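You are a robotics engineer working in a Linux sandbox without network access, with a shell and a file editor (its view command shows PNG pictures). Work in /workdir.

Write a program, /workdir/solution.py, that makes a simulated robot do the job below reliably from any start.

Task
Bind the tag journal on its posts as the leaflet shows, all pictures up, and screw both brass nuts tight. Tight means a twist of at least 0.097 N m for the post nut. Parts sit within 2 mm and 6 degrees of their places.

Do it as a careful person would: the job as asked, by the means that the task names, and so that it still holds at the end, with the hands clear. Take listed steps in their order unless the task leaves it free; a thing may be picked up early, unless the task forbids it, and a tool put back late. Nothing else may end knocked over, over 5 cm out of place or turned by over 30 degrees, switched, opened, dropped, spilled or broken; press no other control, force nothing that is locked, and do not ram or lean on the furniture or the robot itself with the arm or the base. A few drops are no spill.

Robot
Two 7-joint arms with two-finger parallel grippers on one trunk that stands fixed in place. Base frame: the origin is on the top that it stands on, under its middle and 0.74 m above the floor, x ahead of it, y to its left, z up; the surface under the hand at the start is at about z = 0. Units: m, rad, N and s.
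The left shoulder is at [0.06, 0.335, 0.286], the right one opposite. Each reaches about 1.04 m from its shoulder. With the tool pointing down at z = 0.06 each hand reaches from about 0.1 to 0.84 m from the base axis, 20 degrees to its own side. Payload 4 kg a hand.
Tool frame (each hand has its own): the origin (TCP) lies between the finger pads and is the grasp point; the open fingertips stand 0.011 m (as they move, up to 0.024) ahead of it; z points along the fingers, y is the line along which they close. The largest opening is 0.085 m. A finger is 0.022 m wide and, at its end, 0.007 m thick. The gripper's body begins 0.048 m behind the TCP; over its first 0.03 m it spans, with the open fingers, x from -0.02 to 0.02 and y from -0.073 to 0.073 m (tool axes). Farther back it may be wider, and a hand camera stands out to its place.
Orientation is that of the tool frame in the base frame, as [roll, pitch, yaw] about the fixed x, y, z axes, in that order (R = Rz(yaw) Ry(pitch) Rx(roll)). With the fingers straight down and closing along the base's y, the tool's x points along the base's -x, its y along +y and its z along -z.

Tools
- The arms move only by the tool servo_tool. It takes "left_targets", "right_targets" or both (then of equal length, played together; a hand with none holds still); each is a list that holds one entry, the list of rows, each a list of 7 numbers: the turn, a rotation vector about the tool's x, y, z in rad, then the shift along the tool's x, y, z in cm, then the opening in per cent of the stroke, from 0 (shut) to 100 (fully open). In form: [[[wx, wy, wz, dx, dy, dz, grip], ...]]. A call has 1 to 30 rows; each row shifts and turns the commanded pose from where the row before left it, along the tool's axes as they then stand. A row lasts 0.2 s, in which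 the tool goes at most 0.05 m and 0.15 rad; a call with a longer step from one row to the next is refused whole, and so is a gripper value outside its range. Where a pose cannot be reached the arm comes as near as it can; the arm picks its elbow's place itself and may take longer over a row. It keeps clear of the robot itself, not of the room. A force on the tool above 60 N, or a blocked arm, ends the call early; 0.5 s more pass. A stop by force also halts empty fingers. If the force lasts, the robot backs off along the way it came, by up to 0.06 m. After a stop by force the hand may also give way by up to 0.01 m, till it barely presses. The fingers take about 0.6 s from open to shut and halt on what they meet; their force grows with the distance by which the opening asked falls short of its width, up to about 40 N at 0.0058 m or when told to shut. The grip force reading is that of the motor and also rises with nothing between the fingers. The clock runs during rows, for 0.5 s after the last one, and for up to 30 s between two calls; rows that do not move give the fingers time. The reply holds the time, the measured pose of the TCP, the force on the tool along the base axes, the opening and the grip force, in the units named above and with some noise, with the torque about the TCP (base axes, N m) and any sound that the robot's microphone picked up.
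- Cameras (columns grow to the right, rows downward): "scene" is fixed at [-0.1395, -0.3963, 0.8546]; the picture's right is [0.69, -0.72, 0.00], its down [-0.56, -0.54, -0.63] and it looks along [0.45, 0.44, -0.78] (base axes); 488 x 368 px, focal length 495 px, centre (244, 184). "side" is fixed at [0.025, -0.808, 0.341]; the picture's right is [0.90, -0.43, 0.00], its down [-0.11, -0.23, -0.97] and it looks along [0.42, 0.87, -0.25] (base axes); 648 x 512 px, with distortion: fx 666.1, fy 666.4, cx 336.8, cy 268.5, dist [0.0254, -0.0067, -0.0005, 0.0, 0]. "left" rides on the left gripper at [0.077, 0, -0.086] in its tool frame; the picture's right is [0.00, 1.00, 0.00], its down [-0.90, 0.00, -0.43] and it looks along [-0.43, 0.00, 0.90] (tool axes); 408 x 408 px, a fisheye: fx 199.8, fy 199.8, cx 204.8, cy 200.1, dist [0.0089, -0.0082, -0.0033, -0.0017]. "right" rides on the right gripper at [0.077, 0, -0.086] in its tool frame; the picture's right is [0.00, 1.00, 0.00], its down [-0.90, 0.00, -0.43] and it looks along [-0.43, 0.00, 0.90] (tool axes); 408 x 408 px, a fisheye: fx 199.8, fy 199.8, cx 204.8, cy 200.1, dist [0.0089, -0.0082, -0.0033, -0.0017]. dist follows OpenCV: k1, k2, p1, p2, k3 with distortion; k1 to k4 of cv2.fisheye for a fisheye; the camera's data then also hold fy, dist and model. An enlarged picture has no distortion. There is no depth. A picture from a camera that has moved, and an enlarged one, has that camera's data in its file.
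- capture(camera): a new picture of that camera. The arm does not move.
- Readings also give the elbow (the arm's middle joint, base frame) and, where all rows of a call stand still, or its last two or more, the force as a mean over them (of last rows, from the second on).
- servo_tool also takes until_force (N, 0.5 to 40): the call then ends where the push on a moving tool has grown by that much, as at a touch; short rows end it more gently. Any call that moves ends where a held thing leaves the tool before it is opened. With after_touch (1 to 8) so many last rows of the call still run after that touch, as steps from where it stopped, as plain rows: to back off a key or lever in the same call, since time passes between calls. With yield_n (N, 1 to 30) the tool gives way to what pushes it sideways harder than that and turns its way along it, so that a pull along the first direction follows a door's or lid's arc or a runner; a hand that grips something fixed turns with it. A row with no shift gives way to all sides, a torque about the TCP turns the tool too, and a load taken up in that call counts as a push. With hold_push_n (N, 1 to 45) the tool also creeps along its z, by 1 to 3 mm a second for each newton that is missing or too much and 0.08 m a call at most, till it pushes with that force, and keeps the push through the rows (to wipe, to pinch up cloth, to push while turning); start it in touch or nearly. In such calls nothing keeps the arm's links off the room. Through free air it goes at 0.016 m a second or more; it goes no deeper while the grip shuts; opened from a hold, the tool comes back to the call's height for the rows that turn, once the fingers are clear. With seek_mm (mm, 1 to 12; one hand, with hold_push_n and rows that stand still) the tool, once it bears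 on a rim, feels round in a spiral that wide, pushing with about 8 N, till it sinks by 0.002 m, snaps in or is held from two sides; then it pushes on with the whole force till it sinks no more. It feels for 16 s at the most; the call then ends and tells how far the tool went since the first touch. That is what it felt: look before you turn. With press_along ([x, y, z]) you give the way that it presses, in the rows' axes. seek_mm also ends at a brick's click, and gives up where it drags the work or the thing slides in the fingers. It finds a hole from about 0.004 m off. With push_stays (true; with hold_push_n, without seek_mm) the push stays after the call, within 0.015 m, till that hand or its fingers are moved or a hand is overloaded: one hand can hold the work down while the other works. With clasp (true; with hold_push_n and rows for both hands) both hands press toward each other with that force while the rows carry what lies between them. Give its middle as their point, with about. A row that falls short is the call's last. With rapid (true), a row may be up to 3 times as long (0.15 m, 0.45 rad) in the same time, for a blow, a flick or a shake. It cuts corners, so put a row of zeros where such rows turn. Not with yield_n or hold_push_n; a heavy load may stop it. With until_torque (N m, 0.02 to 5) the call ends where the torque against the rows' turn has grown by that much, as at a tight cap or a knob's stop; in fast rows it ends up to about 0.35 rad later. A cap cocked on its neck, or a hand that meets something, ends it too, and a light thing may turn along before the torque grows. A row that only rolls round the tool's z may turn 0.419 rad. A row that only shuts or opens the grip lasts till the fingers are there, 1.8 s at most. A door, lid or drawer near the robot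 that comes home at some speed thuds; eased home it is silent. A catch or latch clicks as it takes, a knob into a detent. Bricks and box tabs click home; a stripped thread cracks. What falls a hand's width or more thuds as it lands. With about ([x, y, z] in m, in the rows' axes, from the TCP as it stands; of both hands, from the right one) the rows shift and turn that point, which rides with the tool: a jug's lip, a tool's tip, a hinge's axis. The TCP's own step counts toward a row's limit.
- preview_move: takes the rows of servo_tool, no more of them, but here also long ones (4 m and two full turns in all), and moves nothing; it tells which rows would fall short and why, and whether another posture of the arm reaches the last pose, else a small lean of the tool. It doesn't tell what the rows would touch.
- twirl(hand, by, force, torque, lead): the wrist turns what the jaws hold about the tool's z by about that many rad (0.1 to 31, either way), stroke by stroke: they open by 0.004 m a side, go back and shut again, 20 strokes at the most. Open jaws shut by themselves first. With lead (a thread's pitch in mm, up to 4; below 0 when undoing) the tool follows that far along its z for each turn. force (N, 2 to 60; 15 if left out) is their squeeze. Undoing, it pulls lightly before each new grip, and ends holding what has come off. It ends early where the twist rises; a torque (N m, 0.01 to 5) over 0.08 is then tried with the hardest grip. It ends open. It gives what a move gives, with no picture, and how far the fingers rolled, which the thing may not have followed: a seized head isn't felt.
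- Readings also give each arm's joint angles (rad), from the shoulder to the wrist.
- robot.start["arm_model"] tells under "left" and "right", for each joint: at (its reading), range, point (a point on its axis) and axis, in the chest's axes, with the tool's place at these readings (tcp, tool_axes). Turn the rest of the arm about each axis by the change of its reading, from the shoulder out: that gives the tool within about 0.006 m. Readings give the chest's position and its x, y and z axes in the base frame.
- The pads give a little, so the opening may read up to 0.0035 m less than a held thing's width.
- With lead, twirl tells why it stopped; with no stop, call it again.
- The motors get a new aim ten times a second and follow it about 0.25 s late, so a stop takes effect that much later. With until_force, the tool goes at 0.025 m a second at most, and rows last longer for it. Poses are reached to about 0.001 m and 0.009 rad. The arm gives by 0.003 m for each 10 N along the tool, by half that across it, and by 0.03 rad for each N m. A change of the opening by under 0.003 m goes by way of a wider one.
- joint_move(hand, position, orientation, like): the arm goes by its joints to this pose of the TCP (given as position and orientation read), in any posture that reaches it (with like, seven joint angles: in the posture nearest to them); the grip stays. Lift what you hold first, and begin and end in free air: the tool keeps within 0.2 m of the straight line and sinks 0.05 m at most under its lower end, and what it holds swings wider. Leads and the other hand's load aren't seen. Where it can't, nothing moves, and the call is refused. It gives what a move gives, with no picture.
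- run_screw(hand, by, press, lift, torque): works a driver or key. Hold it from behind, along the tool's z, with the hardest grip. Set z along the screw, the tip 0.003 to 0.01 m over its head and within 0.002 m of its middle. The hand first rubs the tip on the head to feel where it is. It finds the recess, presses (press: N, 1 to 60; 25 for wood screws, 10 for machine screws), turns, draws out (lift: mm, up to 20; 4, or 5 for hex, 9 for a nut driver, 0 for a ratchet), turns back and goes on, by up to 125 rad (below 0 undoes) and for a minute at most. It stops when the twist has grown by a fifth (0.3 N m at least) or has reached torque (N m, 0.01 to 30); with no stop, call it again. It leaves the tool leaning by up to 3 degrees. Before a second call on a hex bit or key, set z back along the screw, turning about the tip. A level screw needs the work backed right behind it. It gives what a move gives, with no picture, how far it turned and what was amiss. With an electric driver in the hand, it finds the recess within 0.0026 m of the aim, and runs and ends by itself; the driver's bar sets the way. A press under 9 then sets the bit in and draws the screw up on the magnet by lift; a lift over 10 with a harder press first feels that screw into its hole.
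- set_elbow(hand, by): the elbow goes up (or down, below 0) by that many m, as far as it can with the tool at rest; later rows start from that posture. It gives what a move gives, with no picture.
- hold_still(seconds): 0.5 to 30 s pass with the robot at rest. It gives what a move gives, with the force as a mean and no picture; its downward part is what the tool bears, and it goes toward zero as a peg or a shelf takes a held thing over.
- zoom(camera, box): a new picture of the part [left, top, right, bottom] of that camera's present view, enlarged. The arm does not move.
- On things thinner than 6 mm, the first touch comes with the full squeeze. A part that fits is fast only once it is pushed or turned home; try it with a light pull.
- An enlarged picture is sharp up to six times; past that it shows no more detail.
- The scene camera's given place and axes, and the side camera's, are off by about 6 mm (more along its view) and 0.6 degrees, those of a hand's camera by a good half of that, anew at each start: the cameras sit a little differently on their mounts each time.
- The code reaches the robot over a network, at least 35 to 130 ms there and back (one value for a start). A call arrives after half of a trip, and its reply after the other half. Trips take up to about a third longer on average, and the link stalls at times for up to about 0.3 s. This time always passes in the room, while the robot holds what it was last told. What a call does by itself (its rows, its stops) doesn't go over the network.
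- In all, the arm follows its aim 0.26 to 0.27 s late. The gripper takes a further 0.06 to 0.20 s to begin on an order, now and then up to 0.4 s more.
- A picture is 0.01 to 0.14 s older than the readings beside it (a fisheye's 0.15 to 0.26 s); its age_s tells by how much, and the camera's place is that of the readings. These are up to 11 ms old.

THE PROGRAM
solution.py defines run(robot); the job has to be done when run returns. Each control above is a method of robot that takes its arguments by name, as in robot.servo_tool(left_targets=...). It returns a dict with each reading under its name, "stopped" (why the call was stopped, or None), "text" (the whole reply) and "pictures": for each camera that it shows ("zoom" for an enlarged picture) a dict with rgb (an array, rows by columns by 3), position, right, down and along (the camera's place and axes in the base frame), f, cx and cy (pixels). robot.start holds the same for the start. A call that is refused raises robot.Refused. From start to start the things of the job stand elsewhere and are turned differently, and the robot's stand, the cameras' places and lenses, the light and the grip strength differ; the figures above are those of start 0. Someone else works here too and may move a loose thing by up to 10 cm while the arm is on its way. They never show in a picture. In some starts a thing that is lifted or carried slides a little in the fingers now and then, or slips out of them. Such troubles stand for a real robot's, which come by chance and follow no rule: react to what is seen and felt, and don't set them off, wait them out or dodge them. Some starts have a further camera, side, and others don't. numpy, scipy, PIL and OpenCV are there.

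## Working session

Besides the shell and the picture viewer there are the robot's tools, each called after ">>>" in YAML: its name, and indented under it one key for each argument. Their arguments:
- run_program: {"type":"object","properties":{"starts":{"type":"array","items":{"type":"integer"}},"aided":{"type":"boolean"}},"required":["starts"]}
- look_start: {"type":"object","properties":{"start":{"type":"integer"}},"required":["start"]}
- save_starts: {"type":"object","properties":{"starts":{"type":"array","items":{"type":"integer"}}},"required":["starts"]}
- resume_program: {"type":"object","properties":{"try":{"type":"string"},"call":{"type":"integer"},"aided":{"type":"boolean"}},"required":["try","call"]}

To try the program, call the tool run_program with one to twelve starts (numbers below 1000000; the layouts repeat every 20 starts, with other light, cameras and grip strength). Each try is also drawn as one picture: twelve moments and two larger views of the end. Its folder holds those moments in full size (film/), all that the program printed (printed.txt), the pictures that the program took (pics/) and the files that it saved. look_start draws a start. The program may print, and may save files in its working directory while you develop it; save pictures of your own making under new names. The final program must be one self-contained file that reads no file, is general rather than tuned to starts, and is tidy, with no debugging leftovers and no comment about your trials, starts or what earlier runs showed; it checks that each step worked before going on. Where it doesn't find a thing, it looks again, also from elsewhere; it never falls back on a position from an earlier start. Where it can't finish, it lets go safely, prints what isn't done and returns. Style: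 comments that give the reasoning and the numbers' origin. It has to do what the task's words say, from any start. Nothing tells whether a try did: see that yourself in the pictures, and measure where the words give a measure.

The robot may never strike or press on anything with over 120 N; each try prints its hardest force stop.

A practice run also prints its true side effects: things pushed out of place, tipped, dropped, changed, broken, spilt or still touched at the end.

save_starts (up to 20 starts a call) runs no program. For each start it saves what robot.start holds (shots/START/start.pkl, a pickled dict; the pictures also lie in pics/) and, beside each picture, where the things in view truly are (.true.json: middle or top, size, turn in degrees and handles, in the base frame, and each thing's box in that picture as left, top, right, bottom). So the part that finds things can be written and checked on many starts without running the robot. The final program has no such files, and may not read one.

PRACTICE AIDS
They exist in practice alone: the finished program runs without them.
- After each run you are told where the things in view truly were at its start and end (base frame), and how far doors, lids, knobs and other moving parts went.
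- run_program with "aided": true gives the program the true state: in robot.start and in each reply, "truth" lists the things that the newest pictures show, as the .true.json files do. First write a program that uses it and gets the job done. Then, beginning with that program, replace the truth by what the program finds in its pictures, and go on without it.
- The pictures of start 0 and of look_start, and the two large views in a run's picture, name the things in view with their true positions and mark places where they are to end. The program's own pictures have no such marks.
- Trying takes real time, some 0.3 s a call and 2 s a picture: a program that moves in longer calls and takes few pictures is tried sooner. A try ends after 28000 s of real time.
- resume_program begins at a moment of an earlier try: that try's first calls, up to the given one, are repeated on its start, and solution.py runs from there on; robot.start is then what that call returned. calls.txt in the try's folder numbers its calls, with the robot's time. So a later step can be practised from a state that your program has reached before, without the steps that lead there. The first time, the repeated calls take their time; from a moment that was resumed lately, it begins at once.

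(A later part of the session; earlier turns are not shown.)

```bash
cd /workdir/dev && wc -l src/*.py && cat src/h_nuts.py && cat src/z_run.py
```

```text
  103 src/a_head.py
  256 src/b_robot.py
  119 src/c_view.py
  292 src/d_shape.py
   75 src/e_nut.py
  200 src/f_bench.py
  154 src/g_stack.py
  217 src/h_nuts.py
   39 src/z_run.py
 1455 total
# ------------------------------------------------------------------------------ the nuts

PITCH = 0.0008                   # the posts carry an M5 thread
TIGHT, FIRM = 0.11, 0.135        # N m: the asked 0.097 and a margin; a last turn tries for more
NUT_GAP = NUT_WIDTH + 0.012      # the fingers' opening on the way to a nut
HEADINGS = np.arange(-np.pi, np.pi, np.pi / 6)
# The fingers can lean this far to either side before their corners meet the table. That is
# 71 degrees in all, and a nut falls the rest of a quarter turn by itself.
TIPPING_LEANS = (-0.62, 0.62)
FIRST_TURN = 3.6                 # rad: what the wrist can give in one stroke, with room to spare


def at_nut(place, heading, lean=0.0):
    """The tool's pose for a grip on a nut. The fingertips reach some 2 mm past its middle:
    downward if they are upright, sideways if they lean, so that their corner clears the table."""
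    axes = hand_axes(heading, lean)
    tip = place + np.r_[4 * MM * axes[:2, 2],
                        np.clip(FINGER_HALF_WIDTH * abs(np.sin(lean)) - 5 * MM, -2 * MM, 0)]
    return frame(tip - axes[:, 2] * finger_length(NUT_WIDTH), axes)


def strain(bench, arm, pose):
    """How awkward it is for an arm to come down to this pose; inf if it cannot."""
    if not (arm.reaches(pose) and arm.reaches(raised(pose))):
        return np.inf
    room = min(bench.clearance(pose, NUT_GAP), bench.clearance(raised(pose), NUT_GAP))
    wrist, _, roll = arm.posture(pose)
    stretch = abs(np.linalg.norm(wrist - arm.shoulder) - np.mean(REACH))
    return np.inf if room < 0 else 0.03 * abs(roll) + 10 * max(0.03 - room, 0) + 0.3 * stretch


def post_tip(arm, side):
    return apply(arm.jig, [0, side * POST_SPACING / 2, POST_HEIGHT])


def reaches_posts(arm):
    return all(any(arm.reaches(at_nut(post_tip(arm, side) + UP * 0.03, heading)) for heading in HEADINGS)
               for side in (1, -1))


def nut_grips(bench, place, arms, headings=HEADINGS, leans=np.arange(-6, 7) / 10):
    """(cost, arm, heading, lean) for each way to grip a nut, best first. Best of all is a grip
    that serves to screw it on: upright, and by an arm that reaches the posts."""
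    options = []
    for arm in arms:
        for lean in leans:
            extra = abs(lean) + (lean != 0 or not reaches_posts(arm))
            options += [(strain(bench, arm, at_nut(place, heading, lean)) + extra, arm, heading, lean)
                        for heading in headings]
    return sorted((option for option in options if option[0] < np.inf), key=lambda option: option[0])


def look_at_nut(bench, arm, guess, grip):
    """Two close looks at a place from above a grip pose."""
    bench.use(arm).opening = NUT_GAP / STROKE * 100
    arm.travel(bench.beside(arm, raised(grip)))
    around = guess + circle(0.035, 8)[:, :3]
    first = arm.zoom(around)
    arm.move(raised(grip), 0.025)
    return [first, arm.zoom(around)]


def find_nut(bench, guesses):
    """Go over to each of these places until close looks show a loose nut."""
    for guess in guesses:
        for _, arm, heading, lean in nut_grips(bench, guess, bench.arms)[:1]:
            bench.emptied.append(guess)
            found = locate_nut(look_at_nut(bench, arm, guess, at_nut(guess, heading, lean)), guess)
            if found and all(np.linalg.norm(found[0][:3, 3] - post_tip(arm, side)) > 0.01
                             for side in (1, -1)):
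                return (arm, *found)
    raise Trouble("no loose nut was found")


def work_place(bench, arm, leans):
    """The best free place and heading at which an arm can hold a nut at all these leans, and
    from which the nut can then be taken to the posts; None if there is none."""
    options = []
    for place in bench.free_places() + UP * NUT_WIDTH / 2:
        for heading in HEADINGS:
            if all(arm.reaches(at_nut(place, heading, lean)) for lean in leans):
                cost = sum(strain(bench, arm, at_nut(place, heading, lean)) for lean in leans)
                options.append((cost, place, heading))
    takers = [other for other in bench.arms if reaches_posts(other)]
    for cost, place, heading in sorted(options, key=lambda option: option[0]):
        if cost < np.inf and nut_grips(bench, place, takers, leans=[0]):
            return place, heading
    return None


def move_nut(bench, nut, quarters):
    """Carry a nut to a free place and tip it there by so many quarter turns; returns its place."""
    # A nut on its side is gripped across its axis, which then tips along with the hand.
    along = np.arctan2(nut[1, 2], nut[0, 2])
    for arm in sorted(bench.arms, key=lambda arm: arm.parked):
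        options = nut_grips(bench, nut[:3, 3], [arm], (along, along + np.pi) if quarters == 1 else HEADINGS)
        goal = options and work_place(bench, arm, (0, options[0][3], *TIPPING_LEANS * (quarters > 0)))
        if goal:
            break
    else:
        raise Trouble("a nut lies out of reach")
    (place, heading), (_, _, from_heading, lean) = goal, options[0]
    bench.use(arm).opening = NUT_GAP / STROKE * 100
    arm.travel(raised(at_nut(nut[:3, 3], from_heading, lean)))
    arm.pick_up(at_nut(nut[:3, 3], from_heading, lean), NUT_WIDTH)
    held = arm.in_fingers(nut[:3, 3])
    arm.travel(raised(at_nut(place, heading)))
    arm.set_down(at_nut(place + UP * BOARD_TOP, heading, lean))
    place = apply(arm.pose, held)
    for _ in range(quarters):
        # Opened just a little, the fingers keep the nut from rolling off as they swing round it.
        arm.set_gap(NUT_WIDTH + 5 * MM)
        arm.arrive([at_nut(place + UP * MM, heading, swing)
                    for swing in np.linspace(lean, TIPPING_LEANS[0], 26)])
        arm.grip(NUT_WIDTH)
        held, lean = arm.in_fingers(place), TIPPING_LEANS[1]
        arm.move(shifted(arm.aim, UP * 0.02))
        arm.move(at_nut(place + UP * 0.02, heading, lean))
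        arm.feel(at_nut(place - UP * 5 * MM, heading, lean), 2)
        place[:2] = apply(arm.pose, held)[:2]
    arm.release()
    arm.move(raised(at_nut(place, heading)))
    return place


def fetch_nut(bench):
    """Pick up a nut with its dome up; returns the arm and the nut's place in its tool frame."""
    # The jig has brass of its own, so sightings there are tried last.
    low, high = JIG.corners(0.005)[[1, -2]] + [-UP, UP]
    guesses = sorted((pose[:3, 3] for _, pose in bench.sightings(NUT, [0.0])
                      if bench.room(pose[None, :3, 3])[0] > 0),
                     key=lambda place: box_distance(apply(inverse(bench.jig), place), low, high) == 0)[:8]
    for _ in range(4):
        arm, nut, quarters = find_nut(bench, guesses)
        options = nut_grips(bench, nut[:3, 3], [arm], leans=[0])
        if quarters == 0 and options and reaches_posts(arm):
            grip = at_nut(nut[:3, 3], options[0][2])
            arm.travel(raised(grip))
            arm.pick_up(grip, NUT_WIDTH)
            return arm, arm.in_fingers(nut[:3, 3])
        guesses = [move_nut(bench, nut, quarters)]
    raise Trouble("a nut could not be stood upright")


def over_post(arm, side, roll):
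    """The heading at which an arm stands over a post with its wrist rolled about so far."""
    return min(HEADINGS, key=lambda heading: abs(arm.posture(at_nut(post_tip(arm, side), heading))[2] - roll))


def start_nut(bench, arm, held, side):
    """Set the nut in the fingers on a post and give it its first half turn."""
    axes = hand_axes(over_post(arm, side, -FIRST_TURN / 2))

    def foot_at(height):
        return frame(post_tip(arm, side) + UP * (height + NUT_WALL / 2) - axes @ held, axes)

    arm.travel(foot_at(0.014))
    bench.check_jig(arm)
    expected = apply(arm.pose, held)
    view = arm.zoom(expected + circle(0.015, 8)[:, :3])
    nut, agreement = fit_nut([view], frame(expected), [MM] * 3 + [1e-4] * 3)
    if agreement < 0.5 or not arm.holds(NUT_WIDTH):
        raise Trouble("the nut is not seen upright in the fingers")
    held = arm.in_fingers(nut[:3, 3])
    arm.move(foot_at(0.005))
    # The bore takes in the post's tip by 2 mm before the thread meets it.
    for attempt in range(6):
        touched = arm.feel(shifted(arm.aim, UP * (foot_at(-0.004) - arm.aim)[2, 3]), 2, MM)
        if not touched or not arm.holds(NUT_WIDTH):
            break
        if (arm.pose - foot_at(0))[2, 3] < -0.7 * MM or attempt == 5:
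            arm.turn_on(apply(arm.pose, held), FIRST_TURN)
            arm.release()
            return
        arm.wiggle(turn("z", 1.2 * attempt) @ [(1.5 + attempt / 4) * MM, 0, 0])
    raise Trouble("the nut did not go on its post")


def nut_on_post(bench, arm, side):
    """The place of the nut on this post, or None if the post has none."""
    tip = post_tip(arm, side)
    views = look_at_nut(bench, arm, tip, at_nut(tip, over_post(arm, side, 0.0)))
    rough, score = match_colour(views, NUT, frame(tip + UP * 2 * MM), np.array([3 * MM] * 3 + [1e-4] * 3))
    nut, agreement = fit_nut(views, rough, [3 * MM] * 3 + [1e-4] * 3)
    there = score > 0.3 and agreement > 0.55 and np.linalg.norm((nut[:3, 3] - tip)[:2]) < 5 * MM
    return nut[:3, 3] if there else None


def tighten_nut(bench, side, again=False):
    """Screw the nut on a post down till its twist rises, and see that it sits on the stack."""
    arm = bench.find_stack() if again else min(filter(reaches_posts, bench.arms), key=lambda arm: arm.parked)
    nut = nut_on_post(bench, arm, side)
    if nut is None:
        raise Trouble("a post has no nut")
    arm.move(at_nut(nut + UP * 0.012, over_post(arm, side, 0.0)))
    if arm.feel(at_nut(nut, over_post(arm, side, 0.0)), 3):
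        raise Trouble("the fingers did not get round the nut")
    # Six turns bring it down; a call gives five at most.
    tight = any(arm.twirl(by, TIGHT, PITCH) for by in (31, 20))
    if tight:
        arm.twirl(1.0, FIRM, PITCH)
    nut = nut_on_post(bench, arm, side)
    bench.follow_posts(arm)
    if nut is None or not tight or nut[2] - NUT_WALL / 2 > bench.top(arm)[2, 3] + 2 * MM:
        raise Trouble("a nut did not come down tight on the stack")


def fit_nut_to_post(bench, side, again):
    if not again or nut_on_post(bench, bench.find_stack(), side) is None:
        if again:
            bench.follow_posts(bench.arms[0])
        elif side == 1:
            bench.survey()       # the nuts are easier to tell with the coloured parts gone
        start_nut(bench, *fetch_nut(bench), side)
    tighten_nut(bench, side)


# ------------------------------------------------------------------------------- the job

ATTEMPTS = 6


def work_through(robot, bench, jobs):
    """Do the jobs in order, each with new looks after a trouble; returns those left undone."""
    for done, (name, job) in enumerate(jobs):
        for attempt in range(ATTEMPTS):
            try:
                if attempt:
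                    bench.let_go()
                    bench.survey(attempt)
                job(attempt > 0)
                break
            except (Trouble, robot.Refused) as trouble:
                print(f"Trouble ({name}): {trouble}")
        else:
            return [name for name, _ in jobs[done:]]
    return []


def run(robot):
    bench = Bench(robot)
    jobs = [("find the posts", bench.get_ready)]
    jobs += [(f"step {number}, the {part.name}", partial(stack_part, bench, part))
             for number, part in enumerate(STEPS, 2)]
    jobs += [("screw on the first nut", partial(fit_nut_to_post, bench, 1)),
             ("screw on the second nut", partial(fit_nut_to_post, bench, -1)),
             # The second nut presses the stack together a little more.
             ("tighten the first nut again", partial(tighten_nut, bench, 1))]
    undone = work_through(robot, bench, jobs)
    try:
        bench.let_go()
        for arm in bench.arms:
            arm.park()
    except (Trouble, robot.Refused) as trouble:
        print(f"The hands could not be taken clear: {trouble}")
    print("Not done: " + "; ".join(undone) if undone else "The journal is bound and both nuts are tight.")
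```

```bash
cd /workdir && ls runs | tail -12 && cat dev/dbg.py && cat dev/build.py
```

```text
029_start34
029_start44
029_start54
029_start8
030_start0
030_start15
030_start19
030_start22
030_start24
030_start28
030_start31
030_start34
import pickle, time as _time
LOG = []
import builtins as _b
_dbg = open('debug.txt', 'w')
def print(*a):
    _b.print(*a, file=_dbg, flush=True)
    if not str(a[0]).startswith((' ', 'survey', 'calib', '--')): _b.print(str(' '.join(map(str, a)))[:160])
def r1(v, k=1e3): return np.round(np.asarray(v) * k, 1).tolist()
def pstr(p): return f"{r1(p[:3, 3])} rpy {r1(Rotation.from_matrix(p[:3, :3]).as_euler('xyz'), 57.3)}"
_follow = Arm.follow
def follow(self, path, **o):
    r = _follow(self, path, **o)
    if o or r or abs(self.force).max() > 2 or distance(self.pose, self.aim) > .002: print(f'    {self.name} {list(o.items())[:2]} stop={r and r.replace("stopped in row ", "").replace("the force on the tool changed by as much as was asked", "TOUCH").split("; the commanded")[0]} at {r1(self.pose[:3, 3])} aim-err {r1((self.pose - self.aim)[:3, 3])} goal {r1(path[-1][:3, 3])} F {self.force} gap {self.gap}')
    return r
Arm.follow = follow
_set_gap = Arm.set_gap
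def set_gap(self, g):
    _set_gap(self, g); print(f'    gap asked {g:.4f} got {self.gap} F {self.force} at {r1(self.pose[:3, 3])} aim-err {r1((self.pose - self.aim)[:3, 3])}')
Arm.set_gap = set_gap
def entry(kind, v, **k):
    LOG.append(dict(kind=kind, arm=v.arm.name, gap=v.gap, lens=v.lens, mount=v.arm.mount.copy(), white=v.arm.white, **k))
_fit_edges = fit_edges
def fit_edges(views, part, rough, guess, spread):
    pose, q = _fit_edges(views, part, rough, guess, spread)
    d = inverse(guess) @ pose
    print(f'  fit#{len(LOG)}+{len(views)} {views[0].arm.name} {part.name[:6]} q={q:.2f} {pstr(pose)} | d {pstr(d)}')
    for v in views: entry('locate', v, part=part.name, guess=guess, spread=spread, pose=pose, q=q)
    return pose, q
_locate = locate
def locate(views, part, guess, *spreads):
    n = len(LOG); pose = _locate(views, part, guess, *spreads)
    if n == len(LOG):
        print(f'  fit#{len(LOG)} {part.name} NO COLOUR at {pstr(guess)}')
        for v in views: entry('locate', v, part=part.name, guess=guess, spread=spreads[-1], pose=guess, q=0)
    return pose
_wiggle = Arm.wiggle
def wiggle(self, sway):
    _wiggle(self, sway); print(f'    wiggle {r1(sway)} -> {r1(self.pose[:3, 3])} F {self.force}')
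Arm.wiggle = wiggle
_calibrate = calibrate
def calibrate(arm, views, guess):
    q = _calibrate(arm, views, guess); print('calibrate', arm.name, len(views), round(q, 2), r1(arm.mount), pstr(arm.jig))
    for v in views: entry('calib', v, guess=guess, pose=arm.jig)
    return q
_survey = Bench.survey
def survey(self, *a):
    _survey(self, *a); print('survey', a, 'leaflet', None if self.leaflet is None else pstr(self.leaflet))
    for v in self.views: LOG.append(dict(kind='tile', arm=v.arm.name, gap=v.gap, lens=v.lens, mount=v.arm.mount.copy(), white=v.arm.white))
Bench.survey = survey
_fit_nut = fit_nut
def fit_nut(views, guess, spread):
    pose, q = _fit_nut(views, guess, spread)
    if spread[0] < .004:
        print(f'  {"heldnut" if len(views) == 1 else "postnut"}#{len(LOG)} q={q:.2f} {r1(pose[:3, 3])} d {r1((pose - guess)[:3, 3])}')
        for v in views: entry('nut', v, pose=pose, guess=guess[:3, 3], q=q)
    QS.append(round(float(q), 2)); return pose, q
QS = []
_locate_nut = locate_nut
def locate_nut(views, guess):
    QS.clear(); f = _locate_nut(views, guess)
    print(f'  nut#{len(LOG)} {views[0].arm.name} guess {r1(guess)} ->', f and (r1(f[0][:3, 3]), int(f[1]), r1(f[0][:3, 2], 1)), QS, f and [round(bore_contrast(v, f[0]), 2) for v in views])
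    for v in views: entry('nut', v, pose=f[0] if f else frame(guess), guess=guess, q=0)
    return f
_twirl = Arm.twirl
def twirl(self, by, torque, pitch):
    t = _twirl(self, by, torque, pitch); print(f'    twirl {by} {torque} -> {t} {r1(self.pose[:3, 3])}', self.last['text'].split('1.0]]')[-1].replace('\n', '|')[-150:]); return t
Arm.twirl = twirl
_read = Arm.read
def read(self, reply):
    self.last = reply
    extra = [l for l in reply.get('text', '').split('\n') if 'sound' in l or 'heard' in l or 'microphone' in l]
    if extra: print('    SOUND', extra, reply.get('time'))
    return _read(self, reply)
Arm.read = read
_pick_up = Arm.pick_up
def pick_up(self, goal, width):
    _pick_up(self, goal, width); print(f"    picked t={self.last['time']} grip force {self.last[self.name + '_finger_force']}")
Arm.pick_up = pick_up
_match_colour = match_colour
def match_colour(views, pattern, guess, spread, blur=MM):
    pose, score = _match_colour(views, pattern, guess, spread, blur)
    if pattern.colour == 'walnut':
        print(f'  jig#{len(LOG)} score {score:.2f} d {pstr(inverse(guess) @ pose)}')
        if score < .4 or distance(pose, guess) > .005: entry('jig', views[0], pose=pose, guess=guess)
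    return pose, score
_stack_part = stack_part
def stack_part(bench, part, again):
    print('--', part.name, again, bench.arms[0].last['time']); _stack_part(bench, part, again)
_work_place = work_place
def work_place(bench, arm, leans):
    t = _time.process_time(); g = _work_place(bench, arm, leans); print('  work place', arm.name, leans, g, round(_time.process_time() - t, 1)); return g
def dump(robot):
    pickle.dump((robot.start, LOG), open('log.pkl', 'wb'))
_run = run
def run(robot):
    try: _run(robot)
    finally: dump(robot)
import sys,glob
parts=sorted(glob.glob('/workdir/dev/src/[a-z]_*.py'))
src=''.join(open(f).read() for f in parts)
open('/workdir/dev/lib.py','w').write(src)
tail=''.join('\n\n'+open(f).read() for f in sys.argv[1:])
open('/workdir/solution.py','w').write(src+tail)
```

```bash
cd /workdir/dev && cat src/a_head.py src/b_robot.py
```

```text
"""Bind the tag journal: stack its parts on the two posts and screw the cap nuts tight.

Everything is found with the two hand cameras. Each of them is first calibrated on the
back cover, because a hole leaves only 0.5 mm round its post. Every part is then looked
at before it is gripped, again in the fingers over the posts, and once more on the stack.
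Units are m, rad and N; a pose is a 4 x 4 matrix in the base frame.
"""
from dataclasses import dataclass, replace
from functools import partial

import cv2
import numpy as np
from scipy.ndimage import gaussian_filter1d
from scipy.optimize import least_squares
from scipy.spatial.transform import Rotation

MM = 0.001
UP = np.array([0.0, 0.0, 1.0])


class Trouble(Exception):
    """A step did not work; whoever catches this looks again and decides what follows."""


# ------------------------------------------------------------------------------ geometry

def frame(position=(0, 0, 0), axes=np.eye(3)):
    pose = np.eye(4)
    pose[:3, :3], pose[:3, 3] = axes, position
    return pose


def turn(axis, angle):
    return Rotation.from_euler(axis, angle).as_matrix()


def apply(pose, points):
    return np.asarray(points) @ pose[:3, :3].T + pose[:3, 3]


def inverse(pose):
    return frame(-pose[:3, :3].T @ pose[:3, 3], pose[:3, :3].T)


def shifted(pose, by):
    return frame(pose[:3, 3] + by, pose[:3, :3])


def nudged(pose, change):
    """The pose after a shift (first three numbers) and a turn, both along its own axes."""
    return pose @ frame(change[:3], Rotation.from_rotvec(change[3:6]).as_matrix())


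def turn_between(a, b):
    return Rotation.from_matrix(a[:3, :3].T @ b[:3, :3]).as_rotvec()


def distance(a, b):
    return float(np.linalg.norm(a[:3, 3] - b[:3, 3]))


def wrapped(angle):
    return (angle + np.pi) % (2 * np.pi) - np.pi


def yaw_of(pose):
    return float(np.arctan2(pose[1, 0], pose[0, 0]))


def tilt_of(pose):
    return float(np.arccos(np.clip(pose[2, 2], -1, 1)))


def levelled(pose):
    return frame(pose[:3, 3], turn("z", yaw_of(pose)))


def hand_axes(heading, lean=0.0):
    """Fingers down, camera toward the heading; a lean above 0 swings the camera upward."""
    return turn("z", heading) @ np.diag([1.0, -1.0, -1.0]) @ turn("y", lean)


def between(start, goal, share, spin=0.0):
    """The pose that share of the way from start to goal, turning by spin about the vertical."""
    rest = turn_between(frame(axes=turn("z", spin)) @ start, goal)
    return frame((1 - share) * start[:3, 3] + share * goal[:3, 3],
                 turn("z", share * spin) @ start[:3, :3]
                 @ Rotation.from_rotvec(share * rest).as_matrix())


def line(start, goal, step, spin=0.0):
    """Poses from start to goal, at most step and 0.13 rad apart. They begin and end slowly:
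    after a sudden stop the arm rests up to 3 mm off, after a gentle one under 1 mm."""
    angle = abs(spin) + np.linalg.norm(turn_between(frame(axes=turn("z", spin)) @ start, goal))
    count = int(np.pi / 2 * max(distance(start, goal) / step, angle / 0.13)) + 3
    return [between(start, goal, (1 - np.cos(np.pi * (k + 1) / count)) / 2, spin)
            for k in range(count)]


def box_distance(points, low, high):
    return np.linalg.norm(np.maximum(np.maximum(low - points, points - high), 0), axis=-1)


# ----------------------------------------------------------------------------- the robot

# Link lengths and the shoulder's place, from the arm model in robot.start.
SHOULDER = np.array([0.06, 0.335, 0.286])
UPPER_ARM, FOREARM, WRIST_TO_TCP = 0.421, 0.314, 0.3095
# The elbow's stop and the stretched arm keep the wrist 0.235 to 0.735 m from the shoulder.
REACH = (0.245, 0.715)
WRIST_BEND = 1.95            # joint 6 stops at 2.04
WRIST_ROLL = 2.55            # joint 7 stops at 3.05; the elbow's place is worth up to 0.5
STROKE = 0.085
FINGER_HALF_WIDTH = 0.011
CAMERA = frame([0.0768, 0.0, -0.086],
               turn("y", -0.4447) @ turn("z", np.pi / 2))    # in the tool frame, as given
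# Balls (x, y, z, radius in the tool frame) round knuckles, body, camera, boxes and wrist.
HAND_BALLS = np.array([
    [0, 0.05, -0.05, 0.023], [0, -0.05, -0.05, 0.023], [0, 0, -0.1, 0.04],
    [0.083, 0, -0.098, 0.025], [-0.05, 0, -0.095, 0.032], [0.06, 0.025, -0.155, 0.033],
    [0.06, -0.025, -0.155, 0.033], [0, 0, -0.16, 0.046], [0, 0, -0.21, 0.046],
    [0, 0, -0.26, 0.046], [0, 0, -0.31, 0.05]])
TRAVEL_HEIGHT = 0.118        # TCP height at which the fingertips clear a nut on its post


def finger_length(gap):
    """How far the fingertips stand ahead of the TCP: they swing on 57 mm links (fitted to
    touches on the table; it gives the stated 0.011 m when open and 0.024 m when shut)."""
    return float(np.sqrt(0.05715 ** 2 - (gap / 2 - 0.005) ** 2) - 0.0325)


def raised(pose):
    return shifted(pose, UP * max(TRAVEL_HEIGHT - pose[2, 3], 0))


class Arm:
    """One arm: moves in absolute poses, its readings, and pictures from its camera."""

    def __init__(self, robot, name):
        self.robot, self.name = robot, name
        self.side = 1 if name == "left" else -1
        self.shoulder = SHOULDER * [1, self.side, 1]
        self.lens = robot.start["pictures"][name]
        self.mount = np.zeros(6)     # how the camera truly sits, against its given place
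        self.jig = None              # the posts as this arm's own readings place them
        self.lane = (0.2, 0.38)      # the range of x that is free for going sideways
        self.barred = []             # poses that it has fallen short of
        self.parked = False
        self.picked_at = None        # where the thing in the fingers was taken from
        self.opening = 100.0
        self.gap = STROKE
        first = View(self.lens, self)
        self.white = table_colour(first)
        # TCP readings and camera places differ by a fixed half millimetre or so; all
        # poses here are in the camera's terms.
        self.offset = robot.start[name + "_position"] - first.tool[:3, 3]
        self.read(robot.start)
        self.aim = self.pose.copy()  # the commanded pose, from which the next row starts

    def read(self, reply):
        axes = Rotation.from_euler("xyz", reply[self.name + "_orientation"]).as_matrix()
        self.pose = frame(reply[self.name + "_position"] - self.offset, axes)
        self.gap = reply[self.name + "_finger_gap"]
        self.joints = reply[self.name + "_joint angles"]
        self.force = np.array(reply.get(self.name + "_mean force", reply[self.name + "_force"]))
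        return reply

    def posture(self, pose):
        """The wrist's place, bend and roll at a pose, with the elbow upward."""
        wrist = pose[:3, 3] - WRIST_TO_TCP * pose[:3, 2]
        span = np.linalg.norm(wrist - self.shoulder)
        out = (wrist - self.shoulder) / span
        rise = UP - out * out[2]
        ahead = (UPPER_ARM ** 2 - FOREARM ** 2 + span ** 2) / (2 * span)
        height = np.sqrt(max(UPPER_ARM ** 2 - ahead ** 2, 0))
        elbow = self.shoulder + out * ahead + rise / np.linalg.norm(rise) * height
        bend = np.arccos(np.clip(pose[:3, 2] @ (wrist - elbow) / FOREARM, -1, 1))
        across = pose[:3, :3].T @ np.cross(UP, out)
        return wrist, bend, -np.arctan2(across[0], -across[1])

    def reaches(self, pose):
        wrist, bend, roll = self.posture(pose)
        return (REACH[0] < np.linalg.norm(wrist - self.shoulder) < REACH[1]
                and bend < WRIST_BEND and abs(roll) < WRIST_ROLL
                and not any(distance(pose, other) < 0.06
                            and np.linalg.norm(turn_between(pose, other)) < 0.15 for other in self.barred))

    def within_reach(self, pose):
        """The pose, pushed outward if it lies too near the shoulder for the elbow's stop."""
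        out = self.posture(pose)[0] - self.shoulder
        lack = np.sqrt(max(REACH[0] ** 2 - out[2] ** 2, 0)) / np.hypot(*out[:2]) - 1
        return shifted(pose, out * [1, 1, 0] * max(lack, 0))

    def follow(self, path, **options):
        """Run through the poses, a row each. Returns why the arm stopped early, or None."""
        rows = [[*map(float, turn_between(a, b)), *map(float, (inverse(a) @ b)[:3, 3] * 100),
                 self.opening] for a, b in zip([self.aim] + path, path)]
        self.parked = False
        for first in range(0, len(rows), 30):
            targets = {self.name + "_targets": [rows[first:first + 30]]}
            stopped = self.read(self.robot.servo_tool(**targets, **options))["stopped"]
            if stopped:
                self.take_up_aim(path[-1])
                return stopped
        self.aim = path[-1].copy()
        return None

    def take_up_aim(self, goal):
        """After a stop the commanded pose lies on the way, as far along as the tool got."""
        way = (goal - self.aim)[:3, 3] / max(distance(goal, self.aim), 1e-9)
        on_line = shifted(self.aim, way * (way @ (self.pose - self.aim)[:3, 3]))
        self.aim = on_line if self.is_at(on_line) else self.pose.copy()

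    def is_at(self, pose):
        return (distance(self.pose, pose) < 2.5 * MM
                and np.linalg.norm(turn_between(self.pose, pose)) < 0.02)

    def arrive(self, path):
        """Follow a path through free air and rest, so that a picture, which is 0.2 s old,
        agrees with the camera's place."""
        goal = path[-1]
        for _ in range(3):
            stopped = self.follow(path + [goal] * 3)
            if stopped:
                raise Trouble(f"the {self.name} arm stopped: {stopped}")
            if self.is_at(goal):
                # The commanded pose cannot be read, and the joints move in steps worth up
                # to 1 mm, so each rest corrects only a share of the estimate.
                self.aim = between(self.aim, self.pose, 0.25)
                return
            self.aim = self.pose.copy()
            path = line(self.aim, goal, 0.01)
        self.barred.append(goal)
        raise Trouble(f"the {self.name} arm fell short of its goal")

    def move(self, goal, step=0.015):
        self.arrive(line(self.aim, goal, step))

    def feel(self, goal, force, step=2 * MM):
        """Go straight toward a pose until a touch; returns why it stopped early, or None."""
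        count = int(distance(self.aim, goal) / step) + 1
        return self.follow([between(self.aim, goal, (k + 1) / count) for k in range(count)],
                           until_force=force)

    def wiggle(self, sway):
        """Sway to and fro three times while bearing down with some 1 to 4 N."""
        self.follow([shifted(self.aim, sway * np.sin(k * np.pi / 4) - UP * (0.5 + k / 20) * MM)
                     for k in range(1, 25)])

    def turn_on(self, axis, angle):
        """Turn what the fingers hold clockwise about an upright axis, bearing down with 3 N."""
        stopped = self.follow([frame(axis, turn("z", -part_way)) @ frame(-axis) @ self.aim
                               for part_way in np.linspace(0, angle, 30)], hold_push_n=3)
        self.aim = self.pose.copy()      # the tool has crept by an unknown amount
        if stopped:
            raise Trouble(f"the {self.name} arm stopped: {stopped}")

    def twirl(self, by, torque, pitch):
        """Screw a thing on stroke by stroke; tells whether its twist rose to that torque."""
        reply = self.read(self.robot.twirl(hand=self.name, by=by, torque=torque, lead=pitch / MM))
        self.aim, self.opening = self.pose.copy(), self.gap / STROKE * 100
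        return "rose to the torque" in (reply["stopped"] or "")

    def travel(self, goal):
        """Go up, into the free lane, along it, out and down to a pose, turning in the lane
        the way that the wrist has room for."""
        def in_lane(pose):
            return shifted(raised(pose), [np.clip(pose[0, 3], *self.lane) - pose[0, 3], 0, 0])

        spin = wrapped(np.arctan2(goal[1, 1], goal[0, 1])
                       - np.arctan2(self.aim[1, 1], self.aim[0, 1]))
        ways = [[self.within_reach(pose) for pose in line(in_lane(self.aim), in_lane(goal), 0.04, angle)]
                for angle in (spin, spin - np.copysign(2 * np.pi, spin))]
        along = min(ways, key=self.roll_needed)
        if distance(self.aim, shifted(goal, UP * (self.aim - goal)[2, 3])) < 0.04 and abs(spin) < 0.3:
            along = []      # nearly straight above or below: no need for the lane
        stops = [self.aim, raised(self.aim)] + along + [raised(goal), goal]
        path = []
        for a, b in zip(stops, stops[1:]):
            if distance(a, b) > 0.1 * MM or np.linalg.norm(turn_between(a, b)) > 0.001:
                short = distance(a, b) < 0.045 and np.linalg.norm(turn_between(a, b)) < 0.14
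                path += [b] if short and any(b is pose for pose in along[1:]) else line(a, b, 0.03)
        self.arrive(path + [goal])

    def roll_needed(self, path):
        rolls = np.unwrap([self.posture(pose)[2] for pose in [self.aim] + path])
        turns = round((self.side * self.joints[6] - rolls[0]) / (2 * np.pi))
        return abs(rolls[-1] + 2 * np.pi * turns)

    def park(self):
        """Wait high up and to the side. There, well above everything, a move by the joints
        also brings the elbow back on top, from which it strays as the arm works."""
        if self.parked:
            return
        goal = frame([0.38, 0.48 * self.side, 0.34], hand_axes(0.0))
        self.travel(goal)
        if abs(self.joints[2]) > 0.4 or self.joints[1] < 0:
            self.read(self.robot.joint_move(
                hand=self.name, position=list(map(float, goal[:3, 3] + self.offset)),
                orientation=[np.pi, 0.0, 0.0], like=[-0.43, 0.15, 0.0, 1.5, 0.0, 1.5, 0.43]))
            self.aim = goal
        self.parked = True

    def set_gap(self, gap):
        self.opening = float(np.clip(gap / STROKE * 100, 0, 100))
        self.follow([self.aim] * 3)

    def holds(self, width):
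        """The pads give, so the opening reads up to 3.5 mm less than a held thing's width."""
        return width - 4.5 * MM < self.gap < width + 1.5 * MM

    def pick_up(self, goal, width):
        """Feel down to a grip pose and shut the fingers on something of this width."""
        growth = finger_length(width) - finger_length(self.gap)    # fingers lengthen as they shut
        self.move(shifted(goal, UP * 0.012), 0.025)
        if self.feel(shifted(goal, goal[:3, 2] * growth), 3):
            goal = shifted(self.aim, -goal[:3, 2] * growth)        # they are to brush the surface
        self.follow([goal] * 2)
        self.grip(width)

    def grip(self, width):
        self.picked_at = None
        self.set_gap(0)
        if not self.holds(width):
            self.set_gap(max(width, self.gap) + 0.012)
            raise Trouble("the fingers missed")
        self.picked_at = self.aim.copy()

    def in_fingers(self, place):
        """Where the middle of a thing at this place comes to lie, in the tool frame, once
        the fingers have centred it."""
        return apply(inverse(self.pose), place) * [1, 0, 1]

    def release(self):
        self.set_gap(self.gap + 0.010)
        self.picked_at = None
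        self.move(raised(self.aim))

    def set_down(self, goal):
        """Go over to a pose and feel down till what the fingers hold stands there."""
        self.travel(shifted(goal, UP * 0.015))
        self.feel(shifted(goal, -UP * 0.02), 3)

    def zoom(self, points):
        """An enlarged picture that just holds these points."""
        height, width = self.lens["rgb"].shape[:2]
        camera = nudged(self.pose @ CAMERA, self.mount)
        pixels = to_pixels(self.lens, apply(inverse(camera), points))
        low, high = pixels.min(axis=0), pixels.max(axis=0)
        half = np.maximum((high - low) / 2, width / 12)     # past six times it shows no more
        box = np.clip(np.r_[(low + high) / 2 - half, (low + high) / 2 + half],
                      [0, 0, 20, 20], [width - 20, height - 20, width, height])
        reply = self.robot.zoom(camera=self.name, box=[int(round(v)) for v in box])
        return View(reply["pictures"]["zoom"], self)

    def look_at(self, part, pose, margin):
        return self.zoom(apply(pose, part.corners(margin)))
```

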